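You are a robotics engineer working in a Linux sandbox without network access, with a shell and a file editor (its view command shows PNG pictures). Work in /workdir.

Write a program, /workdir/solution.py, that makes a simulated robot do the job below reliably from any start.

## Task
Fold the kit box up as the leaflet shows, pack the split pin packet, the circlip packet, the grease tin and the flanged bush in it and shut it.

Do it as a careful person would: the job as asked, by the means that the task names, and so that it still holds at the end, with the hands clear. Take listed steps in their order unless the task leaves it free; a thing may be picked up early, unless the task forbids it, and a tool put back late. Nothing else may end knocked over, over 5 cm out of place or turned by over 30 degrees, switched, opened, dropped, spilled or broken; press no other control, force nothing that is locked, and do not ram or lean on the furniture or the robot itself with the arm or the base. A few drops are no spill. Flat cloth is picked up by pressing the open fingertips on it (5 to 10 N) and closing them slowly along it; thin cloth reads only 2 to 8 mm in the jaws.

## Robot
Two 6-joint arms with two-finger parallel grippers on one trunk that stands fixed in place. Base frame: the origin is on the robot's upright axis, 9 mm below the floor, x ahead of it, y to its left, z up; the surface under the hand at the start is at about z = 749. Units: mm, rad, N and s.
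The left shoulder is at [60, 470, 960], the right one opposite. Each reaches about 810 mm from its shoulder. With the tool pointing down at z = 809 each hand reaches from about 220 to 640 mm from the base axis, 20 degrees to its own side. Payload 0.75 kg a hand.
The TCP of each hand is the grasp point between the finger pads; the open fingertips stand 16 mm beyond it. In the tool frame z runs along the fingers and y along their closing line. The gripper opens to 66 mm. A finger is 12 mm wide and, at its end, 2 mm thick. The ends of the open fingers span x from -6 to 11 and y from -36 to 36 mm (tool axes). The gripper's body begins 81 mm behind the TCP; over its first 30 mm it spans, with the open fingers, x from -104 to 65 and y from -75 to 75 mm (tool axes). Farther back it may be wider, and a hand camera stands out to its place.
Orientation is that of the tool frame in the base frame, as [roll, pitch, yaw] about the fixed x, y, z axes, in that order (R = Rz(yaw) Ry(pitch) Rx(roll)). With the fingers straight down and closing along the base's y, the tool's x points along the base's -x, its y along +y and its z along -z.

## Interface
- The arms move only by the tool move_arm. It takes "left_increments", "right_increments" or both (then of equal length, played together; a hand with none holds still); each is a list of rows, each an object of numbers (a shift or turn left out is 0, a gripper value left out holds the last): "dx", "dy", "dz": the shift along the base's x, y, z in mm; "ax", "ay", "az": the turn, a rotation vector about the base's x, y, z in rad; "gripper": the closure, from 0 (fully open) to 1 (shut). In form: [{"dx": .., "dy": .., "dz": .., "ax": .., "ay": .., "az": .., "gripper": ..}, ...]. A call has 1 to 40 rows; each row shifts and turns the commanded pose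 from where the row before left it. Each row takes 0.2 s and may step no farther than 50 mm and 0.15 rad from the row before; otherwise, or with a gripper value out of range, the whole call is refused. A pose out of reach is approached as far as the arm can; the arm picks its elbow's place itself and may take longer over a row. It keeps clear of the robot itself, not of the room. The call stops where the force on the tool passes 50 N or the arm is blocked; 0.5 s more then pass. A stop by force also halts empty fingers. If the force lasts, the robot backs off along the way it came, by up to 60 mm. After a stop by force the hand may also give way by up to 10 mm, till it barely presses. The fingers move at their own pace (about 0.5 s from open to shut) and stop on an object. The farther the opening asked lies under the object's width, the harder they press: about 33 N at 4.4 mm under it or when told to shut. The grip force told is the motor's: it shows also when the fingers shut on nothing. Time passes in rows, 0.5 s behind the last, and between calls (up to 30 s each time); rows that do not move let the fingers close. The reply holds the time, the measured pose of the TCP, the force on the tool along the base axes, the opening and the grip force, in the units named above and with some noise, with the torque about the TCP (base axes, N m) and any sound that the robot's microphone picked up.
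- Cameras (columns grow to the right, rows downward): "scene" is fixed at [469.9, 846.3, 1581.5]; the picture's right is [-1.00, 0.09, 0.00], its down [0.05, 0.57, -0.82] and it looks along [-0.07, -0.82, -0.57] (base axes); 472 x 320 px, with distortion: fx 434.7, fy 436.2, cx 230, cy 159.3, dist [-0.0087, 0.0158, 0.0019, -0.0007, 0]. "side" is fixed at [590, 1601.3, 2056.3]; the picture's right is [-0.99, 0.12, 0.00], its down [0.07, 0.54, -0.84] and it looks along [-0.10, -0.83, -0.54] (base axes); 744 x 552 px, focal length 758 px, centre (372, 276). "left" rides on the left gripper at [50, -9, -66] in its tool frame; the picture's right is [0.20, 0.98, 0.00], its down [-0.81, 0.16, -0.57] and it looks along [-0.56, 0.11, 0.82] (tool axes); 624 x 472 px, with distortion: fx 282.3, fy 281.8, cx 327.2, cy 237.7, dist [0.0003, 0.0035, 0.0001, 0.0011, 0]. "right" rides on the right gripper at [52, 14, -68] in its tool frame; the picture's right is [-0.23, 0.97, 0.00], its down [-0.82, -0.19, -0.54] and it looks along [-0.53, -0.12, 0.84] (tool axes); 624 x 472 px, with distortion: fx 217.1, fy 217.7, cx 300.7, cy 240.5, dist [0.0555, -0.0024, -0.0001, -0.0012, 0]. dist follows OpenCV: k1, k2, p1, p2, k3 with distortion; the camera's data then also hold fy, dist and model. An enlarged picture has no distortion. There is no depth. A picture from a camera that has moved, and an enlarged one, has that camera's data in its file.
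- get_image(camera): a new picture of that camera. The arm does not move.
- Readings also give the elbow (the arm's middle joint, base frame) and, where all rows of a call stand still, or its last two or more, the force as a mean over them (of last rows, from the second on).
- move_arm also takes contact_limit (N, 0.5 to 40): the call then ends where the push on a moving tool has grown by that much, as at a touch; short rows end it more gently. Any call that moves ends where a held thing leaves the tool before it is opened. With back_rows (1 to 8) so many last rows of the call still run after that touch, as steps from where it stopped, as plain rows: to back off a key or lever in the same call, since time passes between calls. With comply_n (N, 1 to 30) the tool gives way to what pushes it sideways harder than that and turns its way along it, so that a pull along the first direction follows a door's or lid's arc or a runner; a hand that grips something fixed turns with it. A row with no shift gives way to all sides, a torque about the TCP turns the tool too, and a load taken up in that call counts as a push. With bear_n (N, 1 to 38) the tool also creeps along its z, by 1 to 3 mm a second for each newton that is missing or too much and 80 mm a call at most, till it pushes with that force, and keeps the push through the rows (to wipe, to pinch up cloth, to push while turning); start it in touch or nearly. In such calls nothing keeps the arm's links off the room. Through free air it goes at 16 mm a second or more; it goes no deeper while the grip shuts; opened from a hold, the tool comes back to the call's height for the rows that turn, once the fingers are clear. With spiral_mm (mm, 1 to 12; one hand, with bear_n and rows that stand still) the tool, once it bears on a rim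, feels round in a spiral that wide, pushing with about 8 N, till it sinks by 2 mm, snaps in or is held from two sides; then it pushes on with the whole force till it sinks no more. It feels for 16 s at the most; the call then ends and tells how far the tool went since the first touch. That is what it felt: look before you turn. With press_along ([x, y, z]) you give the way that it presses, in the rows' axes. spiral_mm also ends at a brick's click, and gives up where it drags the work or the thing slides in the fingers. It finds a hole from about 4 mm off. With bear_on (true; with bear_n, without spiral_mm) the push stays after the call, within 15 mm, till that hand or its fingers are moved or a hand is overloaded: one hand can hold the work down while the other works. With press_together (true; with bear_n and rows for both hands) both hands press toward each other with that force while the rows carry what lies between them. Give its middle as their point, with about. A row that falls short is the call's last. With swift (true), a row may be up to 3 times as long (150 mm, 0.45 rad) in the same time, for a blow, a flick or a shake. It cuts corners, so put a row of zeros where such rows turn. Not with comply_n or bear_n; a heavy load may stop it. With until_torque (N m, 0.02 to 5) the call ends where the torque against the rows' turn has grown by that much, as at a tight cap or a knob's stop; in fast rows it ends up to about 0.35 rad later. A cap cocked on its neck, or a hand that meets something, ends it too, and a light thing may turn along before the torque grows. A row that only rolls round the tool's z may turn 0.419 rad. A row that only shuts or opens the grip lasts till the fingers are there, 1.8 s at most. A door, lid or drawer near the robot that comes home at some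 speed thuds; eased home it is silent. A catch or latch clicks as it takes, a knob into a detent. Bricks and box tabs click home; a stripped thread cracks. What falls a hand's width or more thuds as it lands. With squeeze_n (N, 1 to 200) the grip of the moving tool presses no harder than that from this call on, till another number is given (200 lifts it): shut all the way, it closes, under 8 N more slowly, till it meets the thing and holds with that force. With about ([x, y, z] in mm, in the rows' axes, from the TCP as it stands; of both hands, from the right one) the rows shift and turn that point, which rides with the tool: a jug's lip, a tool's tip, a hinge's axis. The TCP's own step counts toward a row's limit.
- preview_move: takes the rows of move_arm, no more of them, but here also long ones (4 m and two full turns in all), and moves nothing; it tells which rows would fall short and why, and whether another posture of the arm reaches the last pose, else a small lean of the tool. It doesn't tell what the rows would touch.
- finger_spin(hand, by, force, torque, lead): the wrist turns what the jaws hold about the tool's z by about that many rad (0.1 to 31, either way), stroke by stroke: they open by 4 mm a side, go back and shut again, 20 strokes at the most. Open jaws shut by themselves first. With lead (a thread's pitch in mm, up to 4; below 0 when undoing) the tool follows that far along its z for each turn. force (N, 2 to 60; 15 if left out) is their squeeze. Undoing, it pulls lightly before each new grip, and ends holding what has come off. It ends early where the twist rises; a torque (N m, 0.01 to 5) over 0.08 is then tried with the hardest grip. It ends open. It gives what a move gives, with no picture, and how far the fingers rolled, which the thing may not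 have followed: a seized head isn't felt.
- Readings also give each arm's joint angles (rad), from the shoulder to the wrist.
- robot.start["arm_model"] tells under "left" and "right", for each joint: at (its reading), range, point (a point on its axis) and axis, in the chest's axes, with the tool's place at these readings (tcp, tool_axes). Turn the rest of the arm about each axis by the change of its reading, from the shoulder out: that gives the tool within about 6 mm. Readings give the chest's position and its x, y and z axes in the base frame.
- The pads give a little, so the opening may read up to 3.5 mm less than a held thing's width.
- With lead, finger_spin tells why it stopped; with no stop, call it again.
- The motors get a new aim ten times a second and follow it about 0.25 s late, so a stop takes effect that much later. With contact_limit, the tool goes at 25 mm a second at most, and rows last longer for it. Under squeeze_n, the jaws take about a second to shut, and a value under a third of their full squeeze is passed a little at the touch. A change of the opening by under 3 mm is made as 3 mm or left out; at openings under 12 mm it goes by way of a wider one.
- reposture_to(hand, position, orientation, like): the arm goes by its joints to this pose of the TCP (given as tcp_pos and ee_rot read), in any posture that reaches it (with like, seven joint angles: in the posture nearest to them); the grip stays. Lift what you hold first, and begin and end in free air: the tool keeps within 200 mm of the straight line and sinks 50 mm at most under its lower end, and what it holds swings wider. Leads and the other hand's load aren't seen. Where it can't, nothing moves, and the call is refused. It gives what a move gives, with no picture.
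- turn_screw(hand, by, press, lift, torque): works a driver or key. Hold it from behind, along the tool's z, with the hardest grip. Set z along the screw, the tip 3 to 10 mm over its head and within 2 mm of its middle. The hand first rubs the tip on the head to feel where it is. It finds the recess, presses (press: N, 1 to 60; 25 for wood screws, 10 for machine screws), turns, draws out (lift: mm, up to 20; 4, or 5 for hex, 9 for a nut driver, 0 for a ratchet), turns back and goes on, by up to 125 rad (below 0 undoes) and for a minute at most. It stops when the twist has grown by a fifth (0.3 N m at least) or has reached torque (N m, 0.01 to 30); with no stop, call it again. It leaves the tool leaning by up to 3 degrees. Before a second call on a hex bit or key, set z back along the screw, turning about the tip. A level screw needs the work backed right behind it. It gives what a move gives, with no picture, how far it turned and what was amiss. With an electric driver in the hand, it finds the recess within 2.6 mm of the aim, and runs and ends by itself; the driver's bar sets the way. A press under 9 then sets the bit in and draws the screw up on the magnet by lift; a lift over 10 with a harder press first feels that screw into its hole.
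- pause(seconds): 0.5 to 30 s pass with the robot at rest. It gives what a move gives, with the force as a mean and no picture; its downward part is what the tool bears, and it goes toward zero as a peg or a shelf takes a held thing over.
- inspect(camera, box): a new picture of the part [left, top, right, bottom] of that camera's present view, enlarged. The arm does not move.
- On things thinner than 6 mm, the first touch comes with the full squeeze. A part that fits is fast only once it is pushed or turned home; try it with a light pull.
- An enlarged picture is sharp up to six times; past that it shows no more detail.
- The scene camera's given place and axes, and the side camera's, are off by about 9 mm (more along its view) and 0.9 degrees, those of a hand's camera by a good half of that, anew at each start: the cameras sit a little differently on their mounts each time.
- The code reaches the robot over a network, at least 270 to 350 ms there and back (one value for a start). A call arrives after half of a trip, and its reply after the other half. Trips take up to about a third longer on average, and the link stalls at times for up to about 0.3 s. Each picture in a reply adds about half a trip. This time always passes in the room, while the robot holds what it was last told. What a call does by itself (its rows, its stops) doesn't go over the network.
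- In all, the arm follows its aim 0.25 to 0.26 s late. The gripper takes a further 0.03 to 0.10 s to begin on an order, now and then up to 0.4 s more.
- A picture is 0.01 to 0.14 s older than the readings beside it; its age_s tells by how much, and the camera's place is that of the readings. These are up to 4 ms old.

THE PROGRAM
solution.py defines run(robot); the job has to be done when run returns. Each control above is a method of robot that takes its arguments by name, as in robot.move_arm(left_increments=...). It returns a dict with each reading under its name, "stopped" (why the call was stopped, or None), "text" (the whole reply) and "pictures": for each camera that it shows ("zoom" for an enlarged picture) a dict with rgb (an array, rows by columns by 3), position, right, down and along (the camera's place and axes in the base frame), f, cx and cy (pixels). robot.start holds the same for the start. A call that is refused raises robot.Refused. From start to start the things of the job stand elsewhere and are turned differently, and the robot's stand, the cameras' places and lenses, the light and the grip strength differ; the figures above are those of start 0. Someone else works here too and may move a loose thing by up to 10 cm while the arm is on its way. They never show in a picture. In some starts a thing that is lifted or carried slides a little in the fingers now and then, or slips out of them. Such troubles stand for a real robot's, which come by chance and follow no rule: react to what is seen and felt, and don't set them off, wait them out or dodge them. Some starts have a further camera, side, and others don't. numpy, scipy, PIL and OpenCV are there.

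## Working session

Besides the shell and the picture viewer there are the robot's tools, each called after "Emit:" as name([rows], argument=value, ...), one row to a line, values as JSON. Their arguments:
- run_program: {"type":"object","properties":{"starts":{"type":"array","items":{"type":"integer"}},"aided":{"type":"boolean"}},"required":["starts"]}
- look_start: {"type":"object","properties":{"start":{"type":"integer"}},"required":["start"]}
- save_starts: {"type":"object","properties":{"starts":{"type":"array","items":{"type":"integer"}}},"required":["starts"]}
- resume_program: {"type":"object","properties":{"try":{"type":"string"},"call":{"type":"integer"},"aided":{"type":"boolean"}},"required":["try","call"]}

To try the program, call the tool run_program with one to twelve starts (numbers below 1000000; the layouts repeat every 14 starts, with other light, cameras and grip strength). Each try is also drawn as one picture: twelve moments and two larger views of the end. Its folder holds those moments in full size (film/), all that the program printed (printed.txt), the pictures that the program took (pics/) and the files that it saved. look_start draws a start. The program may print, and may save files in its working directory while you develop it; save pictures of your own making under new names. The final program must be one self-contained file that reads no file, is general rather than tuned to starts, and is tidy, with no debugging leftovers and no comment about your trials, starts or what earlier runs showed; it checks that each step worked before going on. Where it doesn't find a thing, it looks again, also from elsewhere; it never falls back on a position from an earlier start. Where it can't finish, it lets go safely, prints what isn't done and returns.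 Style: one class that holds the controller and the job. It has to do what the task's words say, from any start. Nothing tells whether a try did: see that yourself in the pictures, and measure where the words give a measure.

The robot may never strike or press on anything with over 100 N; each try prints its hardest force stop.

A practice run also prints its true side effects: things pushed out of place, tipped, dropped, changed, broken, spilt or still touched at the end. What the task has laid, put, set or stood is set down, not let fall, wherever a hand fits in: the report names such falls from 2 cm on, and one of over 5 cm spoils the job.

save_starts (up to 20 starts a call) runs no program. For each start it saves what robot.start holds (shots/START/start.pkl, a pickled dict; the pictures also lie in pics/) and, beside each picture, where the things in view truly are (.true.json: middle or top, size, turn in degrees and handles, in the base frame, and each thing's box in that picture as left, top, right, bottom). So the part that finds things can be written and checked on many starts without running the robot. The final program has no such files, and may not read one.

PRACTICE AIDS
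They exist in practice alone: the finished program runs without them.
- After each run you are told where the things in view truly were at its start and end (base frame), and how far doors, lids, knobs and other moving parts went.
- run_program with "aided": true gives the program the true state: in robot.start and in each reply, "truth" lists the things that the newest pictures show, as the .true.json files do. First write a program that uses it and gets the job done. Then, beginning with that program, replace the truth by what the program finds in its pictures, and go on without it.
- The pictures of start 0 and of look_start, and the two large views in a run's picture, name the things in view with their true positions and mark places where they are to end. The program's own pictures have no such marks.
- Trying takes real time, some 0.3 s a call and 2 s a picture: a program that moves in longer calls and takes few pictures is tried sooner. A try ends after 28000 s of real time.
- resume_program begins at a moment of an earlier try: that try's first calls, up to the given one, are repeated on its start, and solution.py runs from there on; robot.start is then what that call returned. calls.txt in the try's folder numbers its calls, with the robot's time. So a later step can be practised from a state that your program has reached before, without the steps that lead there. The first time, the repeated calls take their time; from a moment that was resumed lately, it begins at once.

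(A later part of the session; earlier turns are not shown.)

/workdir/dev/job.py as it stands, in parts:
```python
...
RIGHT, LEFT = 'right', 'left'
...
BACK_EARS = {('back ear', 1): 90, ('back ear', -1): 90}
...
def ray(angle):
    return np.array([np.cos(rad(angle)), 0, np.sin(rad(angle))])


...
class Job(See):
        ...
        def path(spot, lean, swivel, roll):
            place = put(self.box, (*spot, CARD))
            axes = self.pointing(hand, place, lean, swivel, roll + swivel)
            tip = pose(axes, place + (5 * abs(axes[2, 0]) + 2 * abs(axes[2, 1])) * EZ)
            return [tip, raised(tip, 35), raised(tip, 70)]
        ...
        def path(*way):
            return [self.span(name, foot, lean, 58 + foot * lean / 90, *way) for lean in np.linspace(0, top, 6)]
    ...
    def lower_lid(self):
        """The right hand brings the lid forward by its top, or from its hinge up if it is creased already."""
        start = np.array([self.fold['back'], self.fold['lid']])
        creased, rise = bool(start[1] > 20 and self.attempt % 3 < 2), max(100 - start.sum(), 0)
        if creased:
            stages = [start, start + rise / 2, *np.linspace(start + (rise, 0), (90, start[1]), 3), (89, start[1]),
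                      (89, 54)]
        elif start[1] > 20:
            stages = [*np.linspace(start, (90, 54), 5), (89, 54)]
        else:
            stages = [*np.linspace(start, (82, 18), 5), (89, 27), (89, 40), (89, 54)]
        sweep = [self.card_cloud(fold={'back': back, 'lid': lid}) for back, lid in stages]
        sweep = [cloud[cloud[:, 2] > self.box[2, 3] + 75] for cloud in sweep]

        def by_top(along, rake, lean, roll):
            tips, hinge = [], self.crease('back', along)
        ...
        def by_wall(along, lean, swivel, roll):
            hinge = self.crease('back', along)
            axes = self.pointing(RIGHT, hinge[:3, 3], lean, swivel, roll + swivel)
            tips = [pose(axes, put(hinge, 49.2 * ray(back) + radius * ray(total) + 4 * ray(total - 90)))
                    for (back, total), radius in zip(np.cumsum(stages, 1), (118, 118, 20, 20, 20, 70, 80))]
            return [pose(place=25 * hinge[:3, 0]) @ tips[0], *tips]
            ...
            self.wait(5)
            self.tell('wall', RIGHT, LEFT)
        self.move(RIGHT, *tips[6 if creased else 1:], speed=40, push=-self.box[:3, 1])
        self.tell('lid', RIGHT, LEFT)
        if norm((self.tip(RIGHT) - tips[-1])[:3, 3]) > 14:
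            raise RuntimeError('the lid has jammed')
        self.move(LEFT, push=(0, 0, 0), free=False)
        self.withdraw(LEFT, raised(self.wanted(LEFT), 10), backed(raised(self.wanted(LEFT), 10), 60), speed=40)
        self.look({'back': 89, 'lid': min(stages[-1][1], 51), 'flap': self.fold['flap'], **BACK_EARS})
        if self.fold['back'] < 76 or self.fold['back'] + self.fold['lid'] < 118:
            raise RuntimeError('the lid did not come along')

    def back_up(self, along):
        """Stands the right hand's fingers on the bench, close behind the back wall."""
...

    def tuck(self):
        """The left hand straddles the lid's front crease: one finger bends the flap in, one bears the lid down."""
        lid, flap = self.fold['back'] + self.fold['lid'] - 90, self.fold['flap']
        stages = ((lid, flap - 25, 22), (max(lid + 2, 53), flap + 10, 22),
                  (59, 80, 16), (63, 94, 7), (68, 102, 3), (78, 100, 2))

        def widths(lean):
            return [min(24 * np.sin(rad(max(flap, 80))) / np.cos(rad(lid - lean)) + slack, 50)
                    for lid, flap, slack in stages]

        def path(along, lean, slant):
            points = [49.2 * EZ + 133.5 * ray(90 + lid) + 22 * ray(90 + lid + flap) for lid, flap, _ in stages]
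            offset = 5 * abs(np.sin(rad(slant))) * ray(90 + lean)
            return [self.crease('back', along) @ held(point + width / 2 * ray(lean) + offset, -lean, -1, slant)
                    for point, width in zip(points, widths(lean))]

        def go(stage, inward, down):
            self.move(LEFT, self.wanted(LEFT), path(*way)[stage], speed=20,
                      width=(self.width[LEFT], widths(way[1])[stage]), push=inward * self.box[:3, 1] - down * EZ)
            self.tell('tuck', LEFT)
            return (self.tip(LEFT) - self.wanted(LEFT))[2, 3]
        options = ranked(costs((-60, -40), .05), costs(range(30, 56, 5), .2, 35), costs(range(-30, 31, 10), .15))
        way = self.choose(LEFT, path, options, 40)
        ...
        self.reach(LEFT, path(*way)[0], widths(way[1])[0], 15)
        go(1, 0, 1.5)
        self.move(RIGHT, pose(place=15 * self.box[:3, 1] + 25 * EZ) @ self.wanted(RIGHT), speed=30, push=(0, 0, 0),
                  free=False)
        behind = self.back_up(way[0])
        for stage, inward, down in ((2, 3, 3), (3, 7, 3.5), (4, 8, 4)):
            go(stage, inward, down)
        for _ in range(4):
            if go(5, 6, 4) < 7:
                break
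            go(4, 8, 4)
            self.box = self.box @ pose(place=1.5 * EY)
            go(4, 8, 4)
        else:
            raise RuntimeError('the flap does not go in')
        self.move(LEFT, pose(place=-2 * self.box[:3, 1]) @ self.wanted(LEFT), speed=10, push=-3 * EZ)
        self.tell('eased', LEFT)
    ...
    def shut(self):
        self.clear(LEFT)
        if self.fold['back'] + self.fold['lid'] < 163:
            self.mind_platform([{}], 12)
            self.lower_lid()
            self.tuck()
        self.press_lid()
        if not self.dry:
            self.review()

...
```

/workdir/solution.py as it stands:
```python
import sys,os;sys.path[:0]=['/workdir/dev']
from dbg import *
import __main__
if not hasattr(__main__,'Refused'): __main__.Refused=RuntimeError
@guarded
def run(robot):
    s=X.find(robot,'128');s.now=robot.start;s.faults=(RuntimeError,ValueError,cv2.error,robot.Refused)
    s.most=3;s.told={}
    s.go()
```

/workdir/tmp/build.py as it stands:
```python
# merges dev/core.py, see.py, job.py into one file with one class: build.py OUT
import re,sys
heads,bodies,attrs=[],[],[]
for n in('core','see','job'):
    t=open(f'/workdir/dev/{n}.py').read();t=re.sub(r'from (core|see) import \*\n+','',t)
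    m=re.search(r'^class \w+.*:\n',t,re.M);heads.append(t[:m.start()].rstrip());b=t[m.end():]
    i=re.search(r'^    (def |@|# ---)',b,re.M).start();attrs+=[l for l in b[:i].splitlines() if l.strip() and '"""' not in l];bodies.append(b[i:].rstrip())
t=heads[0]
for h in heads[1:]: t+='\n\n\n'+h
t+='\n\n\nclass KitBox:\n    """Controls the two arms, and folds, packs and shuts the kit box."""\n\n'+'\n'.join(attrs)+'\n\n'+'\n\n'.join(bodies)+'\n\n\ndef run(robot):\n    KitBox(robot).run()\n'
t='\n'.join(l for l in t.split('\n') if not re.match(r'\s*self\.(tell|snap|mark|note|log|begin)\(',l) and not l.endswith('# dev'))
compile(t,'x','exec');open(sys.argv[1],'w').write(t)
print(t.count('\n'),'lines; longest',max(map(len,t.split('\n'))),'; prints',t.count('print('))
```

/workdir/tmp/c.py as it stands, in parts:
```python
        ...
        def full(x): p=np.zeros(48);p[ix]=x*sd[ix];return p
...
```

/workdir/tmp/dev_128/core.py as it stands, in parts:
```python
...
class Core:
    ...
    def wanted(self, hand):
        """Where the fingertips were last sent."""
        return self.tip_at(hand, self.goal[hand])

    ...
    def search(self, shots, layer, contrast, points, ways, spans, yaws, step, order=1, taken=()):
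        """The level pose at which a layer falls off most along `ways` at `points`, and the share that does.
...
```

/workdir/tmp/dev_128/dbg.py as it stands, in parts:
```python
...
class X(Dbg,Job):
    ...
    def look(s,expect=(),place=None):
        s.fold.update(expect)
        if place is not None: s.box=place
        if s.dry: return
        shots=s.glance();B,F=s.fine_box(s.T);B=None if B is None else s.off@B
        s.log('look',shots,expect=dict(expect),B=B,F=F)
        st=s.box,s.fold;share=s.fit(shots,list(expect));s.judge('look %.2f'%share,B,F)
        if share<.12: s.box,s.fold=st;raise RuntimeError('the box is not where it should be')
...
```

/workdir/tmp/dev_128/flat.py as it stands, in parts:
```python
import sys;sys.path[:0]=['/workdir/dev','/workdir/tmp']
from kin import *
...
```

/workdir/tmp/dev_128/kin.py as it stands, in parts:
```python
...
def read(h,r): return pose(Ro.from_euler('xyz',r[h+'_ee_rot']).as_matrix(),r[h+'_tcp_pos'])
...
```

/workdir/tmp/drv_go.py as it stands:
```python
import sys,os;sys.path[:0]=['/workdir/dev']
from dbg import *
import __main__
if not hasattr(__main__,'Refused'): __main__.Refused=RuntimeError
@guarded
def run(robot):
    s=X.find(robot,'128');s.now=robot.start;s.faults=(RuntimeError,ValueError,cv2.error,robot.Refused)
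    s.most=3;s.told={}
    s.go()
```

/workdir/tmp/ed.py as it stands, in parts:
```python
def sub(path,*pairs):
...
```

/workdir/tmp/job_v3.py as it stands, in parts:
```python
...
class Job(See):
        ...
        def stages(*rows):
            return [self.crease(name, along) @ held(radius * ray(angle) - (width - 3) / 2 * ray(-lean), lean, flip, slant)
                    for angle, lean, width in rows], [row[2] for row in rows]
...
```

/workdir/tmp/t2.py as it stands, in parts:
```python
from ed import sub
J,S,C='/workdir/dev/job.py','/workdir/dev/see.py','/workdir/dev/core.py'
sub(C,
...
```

```bash
cd /workdir; ls runs | tail -5; for r in 129 130; do echo == $r; cut -c1-230 runs/${r}_*/full.txt | tail -50; done; cat tmp/ed.py; cat tmp/k3.py
```

```text
128_start335
128_start336
128_start337
129_start335
130_start335
== 129
   choose r (-30, 30, 105, -90) 5
   choose l ((-55, -63, 53), 50, 10, 90) 3
   choose r (-30, 30, 105, -90) 5
   choose l ((-55, -63, 53), 60, 20, 90) 5
   choose r (-30, 30, 105, -90) 5
   choose l ((-65, -63, 53), 60, 10, 90) 6
   choose r (-30, 30, 105, -90) 5
[825] lid: box[0 0 0] y-0 t0 Lbe=98 Ls=92 Lw=108 back=72 flap=41 inner=95 lid=59 | r [-33.2 16.9 129.5] e[-3.2 22. 15.5] F[ 5 11 29] w0 g25 | l [-66.4 -55.3 50.1] e[-2.5 -2.2 -3.6] F[-1 -1 22] w0 g6
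[831] look 0.41 BAD lid 38/60 BAD flap 61/41 BAD back 97/83: box[-1 0 0] y-0 t0 Lbe=100 Lw=106 back=83
   choose l (-40, 50, 0) 8
shut the lid: a move was stopped in row 4 (left hand): the force on the tool passed its limit at 50 N
[848] look 0.36 BAD flap 66/41 BAD lid 31/53 BAD back 96/79: box[-1 0 0] y-0 t0 Lbe=89 Lw=100 Rw=99 back=79 lid=53
   choose r (0, 0) 18
[862] review: box[-1 -2 0] y-0 t0 Rbe=88 Rs=92 back=48 lid=37
STEP 17 shut the lid t=1857 call 862
   choose l ((-65, -63, 53), 60, 20, 90) 11
   choose r (-30, 30, 105, 90) 5
   choose l ((-55, -63, 53), 50, 20, 90) 7
   choose r (-30, 30, 105, 90) 5
   choose l ((-55, -63, 53), 50, 10, 90) 3
   choose r (-30, 30, 105, 90) 5
   choose l ((-55, -63, 53), 60, 10, 90) 5
   choose r (-30, 30, 105, 90) 5
   choose l ((-55, -63, 53), 60, 20, 90) 6
   choose r (-30, 30, 105, 90) 5
   choose l ((-65, -63, 53), 50, 20, 90) 4
   choose r (-30, 30, 105, 90) 5
[873] lid: box[-1 -2 0] y-0 t0 back=85 inner=93 lid=59 top=86 | r [-30.7 -9.9 115. ] e[-0.7 -4.8 1. ] F[1 0 3] w0 g25 | l [-64.8 -56.2 49.7] e[-0.8 -3.2 -4. ] F[ 1 2 20] w0 g26
[879] look 0.51: box[0 1 0] y-1 t0
   choose l (-60, 40, 10) 15
[886] tuck: box[0 1 0] y-1 t0 flap=51 lid=62 | l [-62.4 -46.1 129.1] e[-2.4 -1.7 -4. ] F[0 1 2] w46 g0
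   choose r (1,) 18
[894] stop: box[0 1 0] y-1 t0 back=88 lid=59 | r [-55.7 84. -0.3] e[ 4.3 3. -0.8] F[ 3 0 22] w66 g0 | l [-61.5 -46.6 128.6] e[-1.5 -2.1 -4.4] F[1 0 1] w46 g0
[895] tuck: box[ 0 -2 0] y-1 t0 flap=76 lid=61 | l [-61.2 -45.4 112.1] e[-1.2 -3.1 -4.6] F[-2 -7 2] w40 g0
[896] tuck: box[ 0 -2 0] y-1 t0 flap=90 lid=64 | l [-62.5 -44. 100. ] e[-2.5 -0. -2.3] F[ 3 -3 3] w35 g1
[897] tuck: box[ 0 -2 0] y-1 t0 flap=104 lid=67 | l [-73.1 -41.3 90. ] e[-13.1 4. 0.8] F[ 2 -3 3] w30 g2
[898] tuck: box[ 0 -2 0] y-1 t0 flap=94 lid=82 | l [-75.1 -48.6 60.3] e[-15.1 -0.4 -7.2] F[-1 -7 2] w31 g1
[899] eased: box[ 0 -4 0] y0 t0 flap=92 | l [-66. -53. 62.5] e[-6. -2.8 -4.9] F[ 2 5 -1] w33 g0
[900] left: box[ 0 -4 0] y0 t0 | l [-65.8 -53.1 62.5] e[-5.8 -2.9 -4.9] F[ 2 4 -1] w33 g0
   choose r (70, 0, -135) 17
[905] over: box[ 0 -4 0] y0 t0 | r [ 71.9 -36.4 74.6] e[ 1.9 -1.4 -0.4] F[-1 0 0] w0 g25 | l [-65.6 -53.2 62.5] e[-5.6 -3. -4.9] F[ 3 5 -2] w33 g0
[907] gone: box[-1 -6 0] y1 t0 | r [ 71.7 -36.5 74.4] e[ 1.7 -1.5 -0.6] F[0 1 2] w0 g26
[908] shut: box[-1 -6 0] y1 t0 flap=88 lid=92 | r [ 71.3 -37. 53.5] e[ 1.3 -2. 0. ] F[0 0 4] w0 g26
[910] shut: box[-1 -6 0] y1 t0 | r [ 71.4 -37. 53.3] e[ 1.4 -2. -0.2] F[-1 0 2] w0 g26
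[922] look 0.53: box[ 0 -1 0] y-0 t0
   choose r (0, 0) 18
[938] review: box[-1 -1 0] y-0 t0
MARK end 940
[943] look 0.55 BAD flap 60/88: box[-1 -2 0] y-0 t0
DONE {'Rbe': 90, 'lid': 92, 'Rw': 98, 'back': 87, 'Rs': 92, 'top': 86, 'Lbe': 90, 'Rfe': 90, 'flap': 88, 'inner': 93}
== 130
   choose r (-30, 30, 90, -45) 3
   choose l ((-55, -63, 53), 50, 20, 90) 5
   choose r (-30, 30, 90, -45) 3
   choose l ((-65, -63, 53), 60, 10, 90) 6
   choose r (-30, 30, 90, -45) 3
   choose l ((-65, -63, 53), 50, 20, 90) 4
   choose r (-30, 30, 90, -45) 3
   choose l ((-55, -63, 53), 60, 10, 90) 5
   choose r (-30, 30, 90, -45) 3
[863] wall: box[ 0 -1 0] y0 t0 Rbe=90 back=88 inner=92 lid=58 top=87 | r [-32.2 45.5 70.9] e[ -2.2 -16.6 2.1] F[-2 4 -1] w0 g5 | l [-64.9 -53.9 49.5] e[-1.6 -0.8 -4.2] F[-2 -2 20] w0 g0
[864] lid: box[ 0 -1 0] y0 t0 back=84 lid=60 | r [-30. 7.1 102.5] e[ 0. -3.8 0.5] F[-3 3 -1] w0 g5 | l [-64.9 -53.9 49.5] e[-1.6 -0.8 -4.2] F[-2 -2 21] w0 g0
[870] look 0.43 BAD lid 48/60 BAD back 97/84: box[0 1 0] y0 t0
   choose l (-60, 40, 10) 14
[876] tuck: box[0 1 0] y0 t0 flap=48 lid=64 | l [-60.8 -43. 131.1] e[-0.8 0.6 -0. ] F[1 1 1] w46 g0
   choose r (1,) 18
[884] stop: box[1 0 0] y0 t0 back=88 flap=49 lid=60 | r [-54.9 83.4 -0.3] e[ 5.1 2.4 -0.8] F[ 4 -1 23] w66 g0 | l [-59.5 -43.7 130.9] e[ 0.5 -0.2 -0.2] F[0 1 2] w46 g0
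[885] tuck: box[ 1 -3 0] y0 t0 flap=56 lid=66 | l [-64.4 -39.1 119.1] e[-4.4 3.2 2.4] F[-1 -2 2] w40 g0
[886] tuck: box[ 0 -3 0] y-1 t0 flap=48 lid=74 | l [-86.9 -27.3 102.7] e[-26.9 16.6 0.4] F[ 0 -1 1] w34 g0
[887] tuck: box[ 0 -3 0] y-1 t0 lid=78 | l [-88.8 -26.6 90.9] e[-28.8 18.8 1.6] F[1 1 3] w31 g0
[888] tuck: box[ 0 -3 0] y-1 t0 Lbe=90 back=90 flap=37 lid=85 | l [-86.5 -31. 70.7] e[-26.5 17.1 3.2] F[0 1 5] w31 g0
[889] eased: box[ 5 -5 0] y1 t0 flap=35 | l [-65.5 -45.5 70.5] e[-5.5 4.6 3.1] F[3 5 1] w31 g0
[890] left: box[ 5 -5 0] y1 t0 | l [-65.5 -45.8 70.4] e[-5.5 4.3 3. ] F[2 6 2] w31 g0
   choose r (70, 0, -90) 18
[896] over: box[ 5 -5 0] y1 t0 flap=33 | r [ 72.2 -36.1 74.2] e[ 2.2 -1.1 -0.8] F[-1 0 0] w0 g26 | l [-65.3 -46. 70.3] e[-5.3 4.2 2.8] F[3 5 2] w31 g0
[898] gone: box[ 5 -5 0] y2 t0 back=86 flap=39 lid=82 | r [ 72.2 -36.1 74.2] e[ 2.2 -1.1 -0.8] F[-1 0 2] w0 g25
[899] shut: box[ 5 -5 0] y2 t0 flap=12 lid=91 | r [ 71.8 -37. 55.7] e[ 1.8 -2. 2.2] F[ 1 -2 11] w0 g26
[901] shut: box[ 5 -5 0] y2 t0 flap=4 | r [ 72. -37.3 54.5] e[ 2. -2.3 1. ] F[ 1 -1 9] w0 g26
[913] look 0.38 BAD flap 47/22 BAD lid 83/55: box[0 1 0] y0 t0 flap=22 lid=55
   choose r (0, 0) 18
[928] review: box[0 0 0] y0 t0 Lbe=88 back=51
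STEP 17 shut the lid t=2032 call 928
   choose l ((-55, -63, 53), 50, 20, 90) 6
   choose r (75, 30, 10, 0) 18
   choose l ((-65, -63, 53), 60, 20, 90) 6
   choose r (75, 30, 10, 0) 18
   choose l ((-55, -63, 53), 60, 10, 90) 5
   choose r (75, 30, 10, 0) 18
   choose l ((-55, -63, 53), 50, 10, 90) 3
   choose r (75, 30, 10, 0) 18
   choose l ((-65, -63, 53), 60, 10, 90) 5
   choose r (75, 30, 10, 0) 18
   choose l ((-65, -63, 53), 50, 20, 90) 3
   choose r (75, 30, 10, 0) 18
[939] lid: box[ 5 -7 0] y-6 t0 Lbe=111 Rbe=112 lid=61 | r [ 75.2 17.7 132.8] e[ 0.2 27.7 14.4] F[ 7 15 16] w0 g26 | l [-54.2 -54.8 47.7] e[-1.5 -1.6 -4.1] F[-4 -5 14] w0 g25
shut the lid: the lid has jammed
[949] look 0.56: box[0 0 0] y0 t0 Lbe=88 Rbe=88 lid=58
   choose r (0, 0) 18
[966] review: box[ 0 -2 0] y0 t0 lid=56
STEP 17 shut the lid t=2096 call 966
ERROR SystemError('enough') [('run', 9), ('go', 129), ('work', 1470), ('begin', 127)]
def sub(path,*pairs):
    t=open(path).read()
    for a,b in zip(pairs[::2],pairs[1::2]):
        if isinstance(a,tuple):
            i=t.index(a[0]);j=t.index(a[1],i+1);t=t[:i]+b+t[j:]
        else:
            assert t.count(a)==1,(t.count(a),a);t=t.replace(a,b)
    open(path,'w').write(t)
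import sys;sys.path[:0]=['/workdir/dev']
from dbg import *
import time
class Refused(Exception): pass
class Rb: start={};Refused=RuntimeError
s=X.restore(Rb,'128_start331','631');s.faults=(RuntimeError,);s.loud=1
s.map_things(tray=False)
print(s.rehearse(lambda j:j.draw_near(s.parts[0]),s.box))
for run,n in(('128_start335','802'),('128_start335','889'),('128_start335','1239')):
    s=X.restore(Rb,run,n);s.faults=(RuntimeError,);s.attempt=0;t=time.time()
    T=s.best_place(s.steps()[-1:]);print(T[:2,3],deg(heading(T)),s.tried,time.time()-t);s.loud=1;print(s.rehearse(X.shut,T))
```

```bash
cd /workdir; cat > tmp/e1.py <<'EOF'
import sys;sys.path.insert(0,'/workdir/tmp')
from ed import sub
sub('/workdir/dev/job.py',
"""            stages = [start, start + rise / 2, *np.linspace(start + (rise, 0), (90, start[1]), 3), (89, start[1]),
                      (89, 54)]
""","""            stages = [start, start + rise, *np.linspace(start + rise, (90, start[1]), 3), (89, start[1]), (89, 54)]
""",
"max(100 - start.sum(), 0)\n","max(50 - start.mean(), 0)\n",
"(118, 118, 20, 20, 20, 70, 80)","(118, 118, -10, -10, -10, 70, 90)",
"""        self.look({'back': 89, 'lid': min(stages[-1][1], 51), 'flap': self.fold['flap'], **BACK_EARS})
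""","""        back, lid = (85, 59) if creased else (89, 51)
        self.look({'back': back, 'lid': lid, 'flap': self.fold['flap'], **BACK_EARS})
""",
"""            raise RuntimeError('the lid did not come along')
""","""            raise RuntimeError('the lid did not come along')
        return creased
""",
"    def tuck(self):\n","    def tuck(self, lever):\n",
"""            points = [49.2 * EZ + 133.5 * ray(90 + lid) + 22 * ray(90 + lid + flap) for lid, flap, _ in stages]
""","""            points = [49.2 * EZ + 133.5 * ray(90 + lid) + (lever if stage < 3 else 22) * ray(90 + lid + flap)
                      for stage, (lid, flap, _) in enumerate(stages)]
""",
"""            return (self.tip(LEFT) - self.wanted(LEFT))[2, 3]
""","""            return (self.tip(LEFT) - self.wanted(LEFT))[:3, 3] @ self.box[:3, :3]
""",
"""            go(stage, inward, down)
""","""            if go(stage, inward, down)[1] > 12:
                raise RuntimeError('the flap has slipped from the fingers')
""",
"if go(5, 6, 4) < 7:","if go(5, 6, 4)[2] < 7:",
"""            self.lower_lid()
            self.tuck()
""","""            self.tuck(28 if self.lower_lid() else 22)
""")
EOF
python tmp/e1.py; grep -h "tuck:" runs/128_*/full.txt runs/116_*/full.txt | sed 's/.*| l//' | awk '{print $5}' | sort -n | tail -8; grep -n "lower_lid\|\.tuck" dev/*.py; timeout 500 python tmp/k3.py 2>&1 | grep -v choose | tail -20
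```

```text
5.5
5.8
6.2
7.1
7.5
9.1
23.3
24.1
dev/job.py:793:    def lower_lid(self):
dev/job.py:939:            self.tuck(28 if self.lower_lid() else 22)
-1.5837975693399393
[ 338. -236.] -130.0 [-99, (4, 5), (4, 4), (6, 4)] 13.946856498718262
4.66960164847622
[ 338. -224.] -155.0 [-99, (3, 3), (5, 3), (7, 5)] 14.31277060508728
5.300967512085386
[ 336.7 -238.2] -140.93588202772594 [3, (1, 2), (4, 0), (6, 2), (6, 2)] 23.428126096725464
1.9826815395845934
```

```bash
cd /workdir; sed -n 1375,1550p dev/job.py
```

```text
        self.reach(hand, tips[0], 50)
        self.move(hand, width=0, free=False)
        self.move(hand, *tips[1:3], speed=25, free=False)
        self.move(hand, width=28, free=False)
        self.move(hand, tips[3], speed=40)

    def pack(self):
        """Takes the next part to the box, and sees that it lies there."""
        part = self.parts[0]
        if part['where'] in INSIDE and self.attempt > 5:
            gaps = norm(put(inv(self.box), part['frame'][:3, 3])[:2] - SLOTS, axis=1)
            return self.count_in(part, next(int(slot) for slot in gaps.argsort() if slot not in self.packed))
        self.map_things(tray=False)
        try:
            hand, take, *_ = self.ferry(part, HANDS)
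        except RuntimeError:
            if self.dry or part['where'] in INSIDE:
                raise
            self.parts = []
            self.draw_near(part)
            return self.look()
        if self.dry:
            return
        self.clear(OTHER[hand])
        self.reach(hand, backed(take, 90), OPEN, 0)
        if part['where'] != 'heap':
            shot = self.shoot(hand)
            self.log('near', [shot])
            near = self.near(part, self.parts_on(part['where'], shot), 25)
            if not near and self.attempt < 2:
                raise RuntimeError('the part is not where it was')
            near = (near or [part])[0]
            if near['whole'] and near['sides'][0] < 26 and self.attempt < 4:
                self.parts = []
                return self.topple(hand, near)
            if near['whole']:
                axes, part = part['frame'][:3, :3], dict(near, round=(part if part['whole'] else near)['round'])
                part['frame'] = pose(axes, part['frame'][:3, 3]) if part['round'] else part['frame']
        self.note('part', part['frame'][:2, 3], part['sides'])
        hand, take, leave, width, skew, slot = self.ferry(part, [hand])
        self.grasp(hand, part, take, width, skew)
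        leave = inv(self.box) @ leave
        self.transfer(hand, take, leave)
        self.move(hand, width=OPEN)
        shot, part = self.shoot(hand), dict(part, frame=self.box @ leave @ inv(take) @ part['frame'])
        self.log('laid', [shot])
        near = (self.near(part, self.parts_on('box', shot), 20)
                or self.near(part, self.parts_on('box', self.hover(RIGHT, self.box[:3, 3], 220)), 20))
        if not near:
            raise RuntimeError('the part is not seen in the box')
        self.note('seen', put(inv(self.box), near[0]['frame'][:3, 3]), near[0]['sides'])
        self.count_in(dict(part, frame=near[0]['frame']), slot)

    def count_in(self, part, slot):
        self.packed, self.parts = {**self.packed, slot: dict(part, frame=inv(self.box) @ part['frame'])}, self.parts[1:]

    # ------------------------------------------------------------------ the whole job

    def let_go(self):
        """Frees the hands, last the one that holds the box down."""
        for hand in sorted(HANDS, key=self.pressing):
            width = min(self.now[hand + '_gripper_width'] + (15 if self.fast or hand == LEFT else OPEN), OPEN)
            for way in (backed(raised(self.tip(hand), 25), 35), raised(self.tip(hand), 50)):
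                try:
                    self.move(hand, self.tip(hand), push=(0, 0, 0), free=False)
                    self.move(hand, raised(self.wanted(hand), 5), width=width, free=False)
                    self.withdraw(hand, way, speed=40)
                    break
                except self.faults as error:
                    print(f'letting go: {error}')

    def review(self, view=0):
        """Takes the hands away and sees anew how the box stands."""
        self.let_go()
        self.parts = []
        self.map_things()
        with contextlib.suppress(RuntimeError):
            self.look()
        for hand in HANDS:
            self.clear(hand)
        shots = self.glance() + [self.hover(RIGHT, put(self.box, (0, 60, 30)), 240, view)]
        self.refit(shots)
        self.check_lock()

    def work(self):
        """Goes on with the first step that is not done, and returns the titles of those left."""
        steps, tries, upsets = self.steps(), [], 0
        while True:
            try:
                if upsets:
                    self.review(upsets - 1)
                left = [step for step in steps if not step.done()]
                if not left or tries.count(left[0].title) == 14:
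                    return [step.title for step in left]
                title, action = left[0].title, left[0].action
                self.attempt, upsets = tries.count(title), 0
                tries.append(title)
                self.begin(steps.index(left[0]), title)
                if action is type(self).pack and not self.parts:
                    self.scan()
                if not any(part['where'] in INSIDE for part in self.parts):
                    self.relocate(left)
                action(self)
                self.map_things()
            except self.faults as error:
                print(f'{tries[-1]}: {error}')
                upsets += 1
                if upsets > 3:
                    return [step.title for step in steps if not step.done()]

    def run(self):
        left = ['find the box, the tray and the leaflet']
        try:
            self.survey()
            left = self.work()
            if left:
                self.let_go()
            for hand in HANDS:
                self.clear(hand)
        except self.faults as error:
            print(error)
        print('Not done: ' + ', '.join(left) if left else 'The box is folded, packed and shut.')

    def steps(self):
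        """The job: for each step its title, its action, where it wants the box, and its check."""
        def panel(name, action, angle, *wishes):
            title = f"fold the {RIGHT if name[1] > 0 else LEFT} {name[0]}"
            return Step(title, lambda job: action(job, name), wishes, lambda: self.fold[name] > angle)

        def side(name, *wishes):
            first = panel(name, kind.raise_side, 67, *wishes)
            title = first.title.replace('fold', 'square')
            return first, Step(title, lambda job: job.square_side(name), wishes, lambda: name in self.squared)

        def part(count):
            wishes = [(LEFT, 0, 0, -670)] if norm(self.tray[:2, 3] - self.shoulder[RIGHT][:2]) > 640 else []
            return Step(f'pack part {count} of 4', kind.pack, wishes, lambda: len(self.packed) >= count)
        kind = type(self)
        sides = [side(('side', 1), ('platform', 150, 10, 225), ('platform', 146, -128, 190), (RIGHT, 0, 0, -500)),
                 side(('side', -1), (RIGHT, -150, 0, -565), ('tray', -150, 0, 40), ('platform', 110, -128, 190))]
        return [
            *itertools.chain(*sorted(sides, key=lambda pair: -min(self.rehearse(pair[0].action, self.box), 8))),
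            panel(('back ear', 1), kind.fold_ear, 62,
                  ('platform', 110, 68, 280), ('platform', -80, -100, 280), (LEFT, -80, -100, -650)),
            panel(('back ear', -1), kind.fold_ear, 62,
                  (RIGHT, -110, 68, -530), ('platform', -80, -100, 290), (LEFT, -80, -100, -650)),
            panel(('front ear', 1), kind.fold_ear, 62,
                  ('platform', 110, -68, 272), (LEFT, -80, -100, -670)),
            panel(('front ear', -1), kind.fold_ear, 62,
                  (RIGHT, -110, -68, -530), ('platform', -40, -160, 280), (LEFT, -80, -160, -650)),
            Step('crease the front wall', kind.start_front,
                 [('platform', 96, -165, 194), ('platform', -120, -200, 280), ('edge', 0, -175, 0),
                  (RIGHT, 0, -145, -565), (LEFT, -85, -150, -675)],
                 lambda: sum(self.fold[name] for name in FRONT) > 24),
            Step('lock the front wall', kind.fold_front,
                 [('platform', 96, -165, 198), ('platform', -120, -200, 245),
                  (LEFT, -80, 0, -750), (RIGHT, 40, -70, -540)],
                 lambda: 'front' in self.fast),
            panel(('wing', 1), kind.fold_wing, 87,
                  ('platform', 138, 200, 260), (RIGHT, 0, 200, -440), ('leaflet', 138, 200, 70)),
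            panel(('wing', -1), kind.fold_wing, 87,
                  (RIGHT, -138, 200, -560), ('tray', -138, 200, 40), ('leaflet', -138, 200, 70)),
            Step('raise the back wall', kind.raise_back,
                 [(RIGHT, 0, 294, -560), ('leaflet', 0, 294, 70), (LEFT, -100, 0, -690), (LEFT, -400, 0, -740)],
                 lambda: ('wing', 1) in self.fast and self.fold['back'] + self.fold['lid'] > 33),
            *map(part, (1, 2, 3, 4)),
            Step('shut the lid', kind.shut,
                 [(LEFT, -55, -63, -680), ('platform', -55, -180, 230), ('platform', 102, -72, 212),
                  (RIGHT, 0, 200, -520)],
                 lambda: self.fold['back'] + self.fold['lid'] > 174)]
```

```bash
cd /workdir; python - <<'EOF'
import re,glob
for f in sorted(glob.glob('runs/1[0-2][0-9]_*/full.txt')):
    e=[[float(v) for v in re.search(r'\| l \[.*?\] e\[(.*?)\]',l).group(1).split()] for l in open(f) if '] tuck:' in l]
    if e and max(x[1] for x in e)>6: print(f,[round(x[1]) for x in e])
EOF
cp tmp/drv_go.py solution.py
```

```text
runs/109_start259/full.txt [0, 0, 6, 7, 6]
runs/116_start293/full.txt [0, -1, 3, 8, 6]
runs/128_start335/full.txt [-1, 0, 6, 7, 5, -4, -4, 0, 1, 0, -1, 9, 24, 28, 23, -1]
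```

Emit:
resume_program(try="128_start335", call=802, aided=true)

```text
start 335: the program ran to its end; ended at 1946 s after 95 calls; force stops 0; side effects: none; picture: runs/131_start335/film.png
truly, at the start (base frame, mm): kit box middle [362.0, -285.0, 732.0], turned -101.0 degrees; split pin packet middle [444.0, 26.0, 744.0], turned -66.0 degrees; kit box inside top [364.0, -285.0, 733.0], turned -101.0 degrees; circlip packet middle [462.0, -73.0, 743.0], turned 149.0 degrees; grease tin middle [371.0, 33.0, 743.0], turned -152.0 degrees; flanged bush middle [349.0, -57.0, 743.0], turned -143.0 degrees; service kit tray middle [405.0, -4.0, 737.0], turned -95.0 degrees; kit box left front ear middle [292.0, -142.0, 732.0], turned to -0.0 degrees (shut 90.0, open 0.0); kit box left side middle [387.0, -161.0, 732.0], turned to 0.0 degrees (shut 90.0, open 0.0); kit box back wall middle [457.0, -304.0, 732.0], turned to -0.0 degrees (shut 90.0, open 0.0); kit box front wall middle [268.0, -265.0, 732.0], turned to -0.0 degrees (shut 90.0, open 0.0); kit box wall top middle [241.0, -260.0, 732.0], turned to -0.0 degrees (shut 90.0, open 0.0); kit box left back ear middle [481.0, -180.0, 732.0], turned to 0.0 degrees (shut 90.0, open 0.0); kit box inner wall middle [214.0, -254.0, 732.0], turned to -0.0 degrees (shut 90.0, open 0.0); kit box right side middle [337.0, -408.0, 732.0], turned to 0.0 degrees (shut 90.0, open 0.0); kit box right back ear middle [431.0, -427.0, 732.0], turned to 0.0 degrees (shut 90.0, open 0.0)
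truly, at the end (base frame, mm): kit box middle [330.0, -238.0, 732.0], turned -131.0 degrees; split pin packet middle [368.0, -204.0, 743.0], turned -41.0 degrees; kit box inside top [332.0, -239.0, 733.0], turned -131.0 degrees; circlip packet middle [295.0, -285.0, 742.0], turned -45.0 degrees; grease tin middle [312.0, -224.0, 742.0], turned -53.0 degrees; flanged bush middle [351.0, -262.0, 742.0], turned 93.0 degrees; kit box right back ear middle [333.0, -339.0, 756.0], turned to 89.4 degrees (shut 90.0, open 0.0); kit box lid middle [336.0, -242.0, 782.0], turned to 91.8 degrees (shut 90.0, open 0.0); kit box right lid wing middle [271.0, -312.0, 763.0], turned to 98.3 degrees (shut 90.0, open 0.0); kit box back wall middle [385.0, -285.0, 756.0], turned to 87.4 degrees (shut 90.0, open 0.0); kit box right side middle [264.0, -315.0, 756.0], turned to 89.1 degrees (shut 90.0, open 0.0); kit box wall top middle [279.0, -193.0, 781.0], turned to 88.6 degrees (shut 90.0, open 0.0); kit box left back ear middle [431.0, -227.0, 756.0], turned to 89.4 degrees (shut 90.0, open 0.0); kit box lid flap middle [285.0, -198.0, 762.0], turned to 87.7 degrees (shut 90.0, open 0.0); kit box inner wall middle [281.0, -195.0, 757.0], turned to 90.6 degrees (shut 90.0, open 0.0); kit box front wall middle [276.0, -191.0, 756.0], turned to 89.4 degrees (shut 90.0, open 0.0)
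truly, parts that move: kit box left front ear turns from 90 (shut) to 0 (open) degrees: -0 at the start, -0 to -0 on the way, -0 at the end; kit box left side turns from 90 (shut) to 0 (open) degrees: 0 at the start, 0 to 89.1 on the way, 89.1 at the end; kit box back wall turns from 90 (shut) to 0 (open) degrees: -0 at the start, -0 to 90.5 on the way, 87.4 at the end; kit box front wall turns from 90 (shut) to 0 (open) degrees: -0 at the start, -0 to 90.6 on the way, 89.4 at the end; kit box wall top turns from 90 (shut) to 0 (open) degrees: -0 at the start, -0 to 88.7 on the way, 88.6 at the end; kit box left back ear turns from 90 (shut) to 0 (open) degrees: 0 at the start, 0 to 90 on the way, 89.4 at the end; kit box inner wall turns from 90 (shut) to 0 (open) degrees: -0 at the start, -0 to 97 on the way, 90.6 at the end; kit box right side turns from 90 (shut) to 0 (open) degrees: 0 at the start, 0 to 89.1 on the way, 89.1 at the end
DONE {'Rbe': 89, 'lid': 92, 'Rw': 98, 'back': 87, 'Rs': 89, 'top': 89, 'Lbe': 89, 'Rfe': 90, 'flap': 88, 'inner': 91, 'front': 89}
```

```bash
cd /workdir; grep -v choose runs/131_start335/full.txt | cut -c1-220; cd tmp; python build.py /workdir/solution.py; cp /workdir/solution.py sol_132.py; rm -rf dev_132; cp -r ../dev dev_132; cd ..; grep -n "^class \|^def \|# dev\|truth\|open(" solution.py | head -50; python -m pyflakes solution.py 2>&1 | head; diff <(cat tmp/sol_125.py) solution.py
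```

```text
  from (np.float64(0.5485557720283506), '/workdir/runs/128_start335/state_802.pkl')
STEP 17 shut the lid t=1725 call 802
   move to [ 338. -236.] -130 [-99, (4, 5), (4, 4), (6, 4)]
[807] carried: box[-5 40 0] y-9 t0 Lbe=81 Ls=89 Lw=100 Rbe=81 Rs=89 back=23 front=90 inner=97 top=83 | r [-54.6 -22.8 29.2] e[-2. -2.6 -0.3] F[ 4 -2 1] w9 g20
[812] look 0.55: box[0 1 0] y-1 t0
[823] wall: box[1 0 0] y-1 t0 Lbe=90 Rbe=90 back=90 flap=41 inner=95 lid=33 | r [-32.2 75.9 46.5] e[-2.2 -3.3 3.3] F[-2 8 1] w0 g8 | l [-63.6 -54.7 50. ] e[ 0.4 -1.7 -3.7] F[-3 -6 23] w0 g7
[824] lid: box[2 0 0] y-1 t1 Rw=99 inner=90 lid=50 top=89 | r [-31.1 1.1 110. ] e[-1.1 -1.8 1.9] F[-3 1 -1] w0 g8 | l [-62.1 -54.9 49.9] e[ 1.9 -1.9 -3.8] F[ 1 0 20] w0 g7
[830] look 0.45 BAD lid 62/51 BAD flap 24/41 BAD back 83/90: box[0 0 0] y0 t0
[837] tuck: box[0 0 0] y0 t0 flap=48 lid=53 | l [-61.4 -50.8 139.9] e[-1.4 1.1 3. ] F[2 5 0] w46 g0
[845] stop: box[0 0 0] y0 t0 | r [-57.8 80.6 -0.6] e[ 2.2 -0.4 -1.1] F[ 7 -2 23] w65 g0 | l [-60. -51.7 139.7] e[-0. 0.2 2.9] F[2 6 0] w46 g0
[846] tuck: box[0 0 0] y0 t0 flap=79 lid=58 | l [-61.1 -46.2 110.8] e[-1.1 -0.1 -1.4] F[-1 -5 1] w43 g0
[847] tuck: box[0 0 0] y0 t0 flap=97 | l [-64.5 -40.2 104.4] e[-4.5 3.8 2.1] F[-1 -9 3] w33 g1
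[848] tuck: box[0 0 0] y0 t0 flap=112 lid=64 | l [-74.8 -37.9 90.4] e[-14.8 7.4 1.1] F[ 1 -3 3] w27 g3
[849] tuck: box[0 0 0] y0 t0 lid=75 | l [-75.9 -40.2 67.8] e[-15.9 7.9 0.4] F[-1 -1 3] w31 g4
[850] eased: box[1 0 0] y0 t0 flap=97 lid=79 | l [-65.3 -49.7 63.1] e[-5.3 0.5 -4.4] F[ 2 4 -2] w33 g0
[851] left: box[1 0 0] y0 t0 back=86 flap=92 lid=83 | l [-64.7 -49.9 63.2] e[-4.7 0.2 -4.3] F[1 3 0] w33 g0
[856] over: box[1 0 0] y0 t0 | r [ 68.3 -35.3 74.5] e[-1.7 -0.3 -0.5] F[0 0 1] w0 g26 | l [-64.5 -50. 63.2] e[-4.5 0.2 -4.3] F[2 4 0] w33 g0
[858] gone: box[1 0 0] y0 t0 | r [ 68.4 -35.3 74.4] e[-1.6 -0.3 -0.6] F[-1 0 1] w0 g26
[859] shut: box[1 0 0] y0 t0 flap=88 lid=91 | r [ 68.2 -35.5 54.9] e[-1.8 -0.5 1.4] F[-1 -1 2] w0 g26
[861] shut: box[1 0 0] y0 t0 | r [ 68.8 -35.6 53.2] e[-1.2 -0.6 -0.3] F[-2 -1 2] w0 g26
[873] look 0.66: box[0 0 0] y-0 t0
[891] review BAD flap 60/88: box[0 0 0] y0 t0 Rfe=90
MARK end 894
[897] look 0.57 BAD flap 60/88: box[0 0 0] y-0 t0
DONE {'Rbe': 89, 'lid': 92, 'Rw': 98, 'back': 87, 'Rs': 89, 'top': 89, 'Lbe': 89, 'Rfe': 90, 'flap': 88, 'inner': 91, 'front': 89}
2425 lines; longest 120 ; prints 5
27:def rx(a):
32:def ry(a):
37:def rz(a):
42:def turn(vector):
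46:def turn_of(matrix):
50:def pose(rotation=None, place=(0, 0, 0)):
58:def put(frame, points):
62:def unit(vector):
67:def heading(frame):
71:def blend(first, second, share):
76:def lattice(spans, step):
81:def sample(image, pixels):
110:def both_halves(half):
140:def rim_points():
171:def border(half, step):
179:def disc(radius):
183:def outlines(mask):
204:def ray(angle):
208:def held(point, lean=0, flip=1, slant=0):
213:def raised(tip, height):
217:def backed(tip, way):
221:def ranked(*choices):
227:def costs(values, rate=0, best=0):
231:def off_platform(points):
238:class KitBox:
2424:def run(robot):
python3.13: No module named pyflakes
230a231,234
> def off_platform(points):
>     return np.maximum(points[:, 0] - 185, points[:, 2] - 845).min()
> 
> 
270c274
<         self.lens = {name: {k: v for k, v in shot.items() if k != 'rgb'}
---
>         self.lens = {name: dict(shot, rgb=None, size=np.array(shot['rgb'].shape[1::-1]))
518,519c522
<             size = 2 * np.array([lens['cx'], lens['cy']])
<             frame = np.r_[np.clip(middle - reach, 0, size - 40), np.clip(middle + reach, 30, size - 10)]
---
>             frame = np.r_[np.clip(middle - reach, 0, lens['size'] - 40), np.clip(middle + reach, 30, lens['size'] - 2)]
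1036,1037c1039,1041
<             rooms += [np.maximum(shell[:, 0] - 185, shell[:, 2] - 845).min(),
<                       2 * (height[:len(SHELL)].min() - 3), 10 * (height.min() + 4)]
---
>             rooms += [2 * (height[:len(SHELL)].min() - 3), 10 * (height.min() + 4), off_platform(shell)]
>             if rooms[-1] < 30:              # the robot itself keeps clear of the platform by its readings
>                 rooms.append(off_platform(put(self.chain(hand, q)[2], SHELL)) + 8)
1054c1058
<     def mind_platform(self, folds):
---
>     def mind_platform(self, folds, margin=-6):
1057c1061
<         gap = sweep[:, 0].min() - PLATFORM[:, 0].max() + 6
---
>         gap = sweep[:, 0].min() - PLATFORM[:, 0].max() - margin
1096,1097c1100,1101
<     def reach(self, hand, tip, width, height=40):
<         """Goes up, across and down to a fingertip pose, clear of everything."""
---
>     def route(self, hand, tip, height):
>         """A way up and across till over a fingertip pose, clear of everything, or None."""
1112a1117,1121
>         return tips
> 
>     def reach(self, hand, tip, width, height=40):
>         """Goes up, across and down to a fingertip pose."""
>         tips = self.route(hand, tip, height)
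1119,1121d1127
<     def away(self, hand):
<         self.reach(hand, self.tip_at(hand, self.rest[hand]), self.width[hand], 0)
< 
1309,1310c1315,1316
<     def clear(self, hand):
<         """Takes a hand off the card and to its rest."""
---
>     def clear(self, hand, first=True):
>         """Takes a hand off the card and to its rest; if the other hand is in its way, that one goes before it."""
1314c1320,1323
<             self.away(hand)
---
>             rest = self.tip_at(hand, self.rest[hand])
>             if first and self.route(hand, rest, 0) is None:
>                 self.clear(OTHER[hand], False)
>             self.reach(hand, rest, self.width[hand], 0)
1693,1694c1702,1705
<         creased = start[1] > 28 and start.sum() > 80 and self.attempt % 3 < 2
<         if start[1] > 20:
---
>         creased, rise = bool(start[1] > 20 and self.attempt % 3 < 2), max(50 - start.mean(), 0)
>         if creased:
>             stages = [start, start + rise, *np.linspace(start + rise, (90, start[1]), 3), (89, start[1]), (89, 54)]
>         elif start[1] > 20:
1711,1712c1722,1723
<         def by_wall(lean, swivel, roll):
<             hinge = self.crease('back', 70)
---
>         def by_wall(along, lean, swivel, roll):
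>             hinge = self.crease('back', along)
1715c1726
<                     for (back, total), radius in zip(np.cumsum(stages, 1), [20] * 5 + [100])]
---
>                     for (back, total), radius in zip(np.cumsum(stages, 1), (118, 118, -10, -10, -10, 70, 90))]
1718,1719c1729,1730
<             path, options = by_wall, ranked(costs((30, 40, 50), .1), costs(range(0, 121, 15)),
<                                             costs(range(-180, 180, 45), .01))
---
>             path, options = by_wall, ranked(costs((-30, 20, 70), .08, -30), costs((30, 40, 50), .1),
>                                             costs(range(0, 121, 15)), costs(range(-180, 180, 45), .01))
1723c1734
<         lids = (sweep[0], *sweep[:-1], NOTHING) if creased else [NOTHING]
---
>         lids = [lid - 12 * self.box[:3, 1] for lid in ([NOTHING] * 2 + sweep[1:-1]) * creased + [NOTHING]]
1731c1742,1747
<         self.move(RIGHT, *tips[1:], speed=40, push=np.outer([3] * 5 + [1] if creased else 1, -self.box[:3, 1]))
---
>         if creased:
>             self.move(RIGHT, *tips[1:6], speed=40, push=np.outer((1, 1, 3, 4, 5), -self.box[:3, 1]))
>             self.wait(5)
>         self.move(RIGHT, *tips[6 if creased else 1:], speed=40, push=-self.box[:3, 1])
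>         if norm((self.tip(RIGHT) - tips[-1])[:3, 3]) > 14:
>             raise RuntimeError('the lid has jammed')
1734,1735c1750,1752
<         self.look({'back': 89, 'lid': min(stages[-1][1], 51), 'flap': self.fold['flap'], **BACK_EARS})
<         if self.fold['back'] + self.fold['lid'] < 118:
---
>         back, lid = (85, 59) if creased else (89, 51)
>         self.look({'back': back, 'lid': lid, 'flap': self.fold['flap'], **BACK_EARS})
>         if self.fold['back'] < 76 or self.fold['back'] + self.fold['lid'] < 118:
1736a1754
>         return creased
1750c1768
<     def tuck(self):
---
>     def tuck(self, lever):
1761c1779,1780
<             points = [49.2 * EZ + 133.5 * ray(90 + lid) + 22 * ray(90 + lid + flap) for lid, flap, _ in stages]
---
>             points = [49.2 * EZ + 133.5 * ray(90 + lid) + (lever if stage < 3 else 22) * ray(90 + lid + flap)
>                       for stage, (lid, flap, _) in enumerate(stages)]
1769c1788
<             return (self.tip(LEFT) - self.wanted(LEFT))[2, 3]
---
>             return (self.tip(LEFT) - self.wanted(LEFT))[:3, 3] @ self.box[:3, :3]
1779c1798,1799
<             go(stage, inward, down)
---
>             if go(stage, inward, down)[1] > 12:
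>                 raise RuntimeError('the flap has slipped from the fingers')
1781c1801
<             if go(5, 6, 4) < 7:
---
>             if go(5, 6, 4)[2] < 7:
1814,1815c1834,1835
<             self.lower_lid()
<             self.tuck()
---
>             self.mind_platform([{}], 12)
>             self.tuck(28 if self.lower_lid() else 22)
1971a1992,1994
>         self.leaflet, self.parts, self.packed = self.find_leaflet(shots), [], {}
>         if self.leaflet is None:
>             raise RuntimeError('the leaflet is not to be seen')
1973,1978c1996,2016
<         self.leaflet, self.tray = self.find_leaflet(shots), self.find_tray(shots, self.box, 550, taken)
<         if self.leaflet is None or self.tray is None:
<             raise RuntimeError('the tray or the leaflet is not to be seen')
<         self.edge = pose(rz(heading(self.box + self.tray + self.leaflet)), put(self.box, (0, -178, 0)))
<         self.parts, self.packed = [], {}
<         self.map_things()
---
>         taken += [(put(self.leaflet, (x, y, 0)), 180) for x in (-150, 0, 150) for y in (110, 260)]
>         for _ in range(3):
>             self.tray = self.find_tray(shots, self.box, 550, taken)
>             if self.tray is None:
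>                 break
>             taken.append((self.tray[:3, 3], 100))
>             self.edge = pose(rz(heading(self.box + self.tray + self.leaflet)), put(self.box, (0, -178, 0)))
>             self.map_things()
>             if self.holds_parts():
>                 return self.map_things()
>         raise RuntimeError('the tray is not to be seen')
> 
>     def holds_parts(self):
>         """Whether a close look shows parts on what is taken for the tray."""
>         try:
>             return any(len(self.parts_on('tray', self.view_tray(view))) > 1 for view in (0, 1))
>         except RuntimeError:
>             return False
>         finally:
>             for hand in HANDS:
>                 self.clear(hand)
2010a2049,2056
>     def view_tray(self, view):
>         """A picture from over the tray, by which its place is renewed."""
>         place = self.tray[:3, 3]
>         shot = self.hover(self.nearest(place), place, 290, view)
>         tray = self.find_tray([shot], self.tray, 300)
>         self.tray = self.tray if tray is None else tray
>         return shot
> 
2014,2016c2060
<         shot = self.hover(self.nearest(place), place, 290, self.attempt)
<         tray = self.find_tray([shot], self.tray, 300)
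<         self.tray = self.tray if tray is None else tray
---
>         shot = self.view_tray(self.attempt)
2169c2213
<         def path(twist, side, lean):
---
>         def path(twist, side, lean, length):
2172c2216
<             return [tip, self.way_in(hand, part, 80) @ tip, raised(tip, 25)]
---
>             return [*(self.way_in(hand, part, way) @ tip for way in np.linspace(0, length, 6)), raised(tip, 25)]
2174c2218,2219
<         options = ranked(costs(range(0, 360, 30)) if part['round'] else skews, FLIPS, costs(range(20, 46, 5), .1))
---
>         options = ranked(costs(range(0, 360, 30)) if part['round'] else skews, FLIPS, costs(range(20, 46, 5), .1),
>                          costs((80, 45), .1, 80))
2183c2228
<         start, end, _ = path(*way)
---
>         start, *_, end, _ = path(*way)
2231c2276,2277
<             return self.draw_near(part)
---
>             self.draw_near(part)
>             return self.look()
2299c2345
<                 if not left or tries.count(left[0].title) == 8:
---
>                 if not left or tries.count(left[0].title) == 14:
2373c2419,2420
<                  [(LEFT, -55, -63, -680), ('platform', -55, -180, 230), (RIGHT, 0, 200, -520)],
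---
>                  [(LEFT, -55, -63, -680), ('platform', -55, -180, 230), ('platform', 102, -72, 212),
>                   (RIGHT, 0, 200, -520)],
```

```bash
cd /workdir; cat > tmp/e2.py <<'EOF'
import sys;sys.path.insert(0,'/workdir/tmp')
from ed import sub
sub('/workdir/dev/job.py',
"""        back, lid = (85, 59) if creased else (89, 51)
        self.look({'back': back, 'lid': lid, 'flap': self.fold['flap'], **BACK_EARS})
""","""        self.look({'back': 89, 'lid': 51, 'flap': self.fold['flap'], **BACK_EARS})
""")
EOF
python tmp/e2.py; cd tmp; python build.py /workdir/solution.py; cp /workdir/solution.py sol_132.py; rm -rf dev_132; cp -r ../dev dev_132; cd ..; python - <<'EOF'
import ast,builtins
t=ast.parse(open('/workdir/solution.py').read())
import importlib.util
sp=importlib.util.spec_from_file_location('s','/workdir/solution.py');m=importlib.util.module_from_spec(sp);sp.loader.exec_module(m)
stored={n.id for n in ast.walk(t) if isinstance(n,ast.Name) and not isinstance(n.ctx,ast.Load)}|{a.arg for a in ast.walk(t) if isinstance(a,ast.arg)}|{n.name for n in ast.walk(t) if isinstance(n,(ast.FunctionDef,ast.ExceptHandler))}
print('names',{n.id for n in ast.walk(t) if isinstance(n,ast.Name)}-stored-set(dir(m))-set(dir(builtins)))
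sa={n.attr for n in ast.walk(t) if isinstance(n,ast.Attribute) and not isinstance(n.ctx,ast.Load)}
print('attrs',{n.attr for n in ast.walk(t) if isinstance(n,ast.Attribute) and isinstance(n.value,ast.Name) and n.value.id in('self','job','kind')}-sa-set(dir(m.KitBox)))
EOF
rm -rf __pycache__
```

```text
2424 lines; longest 120 ; prints 5
names set()
attrs set()
```

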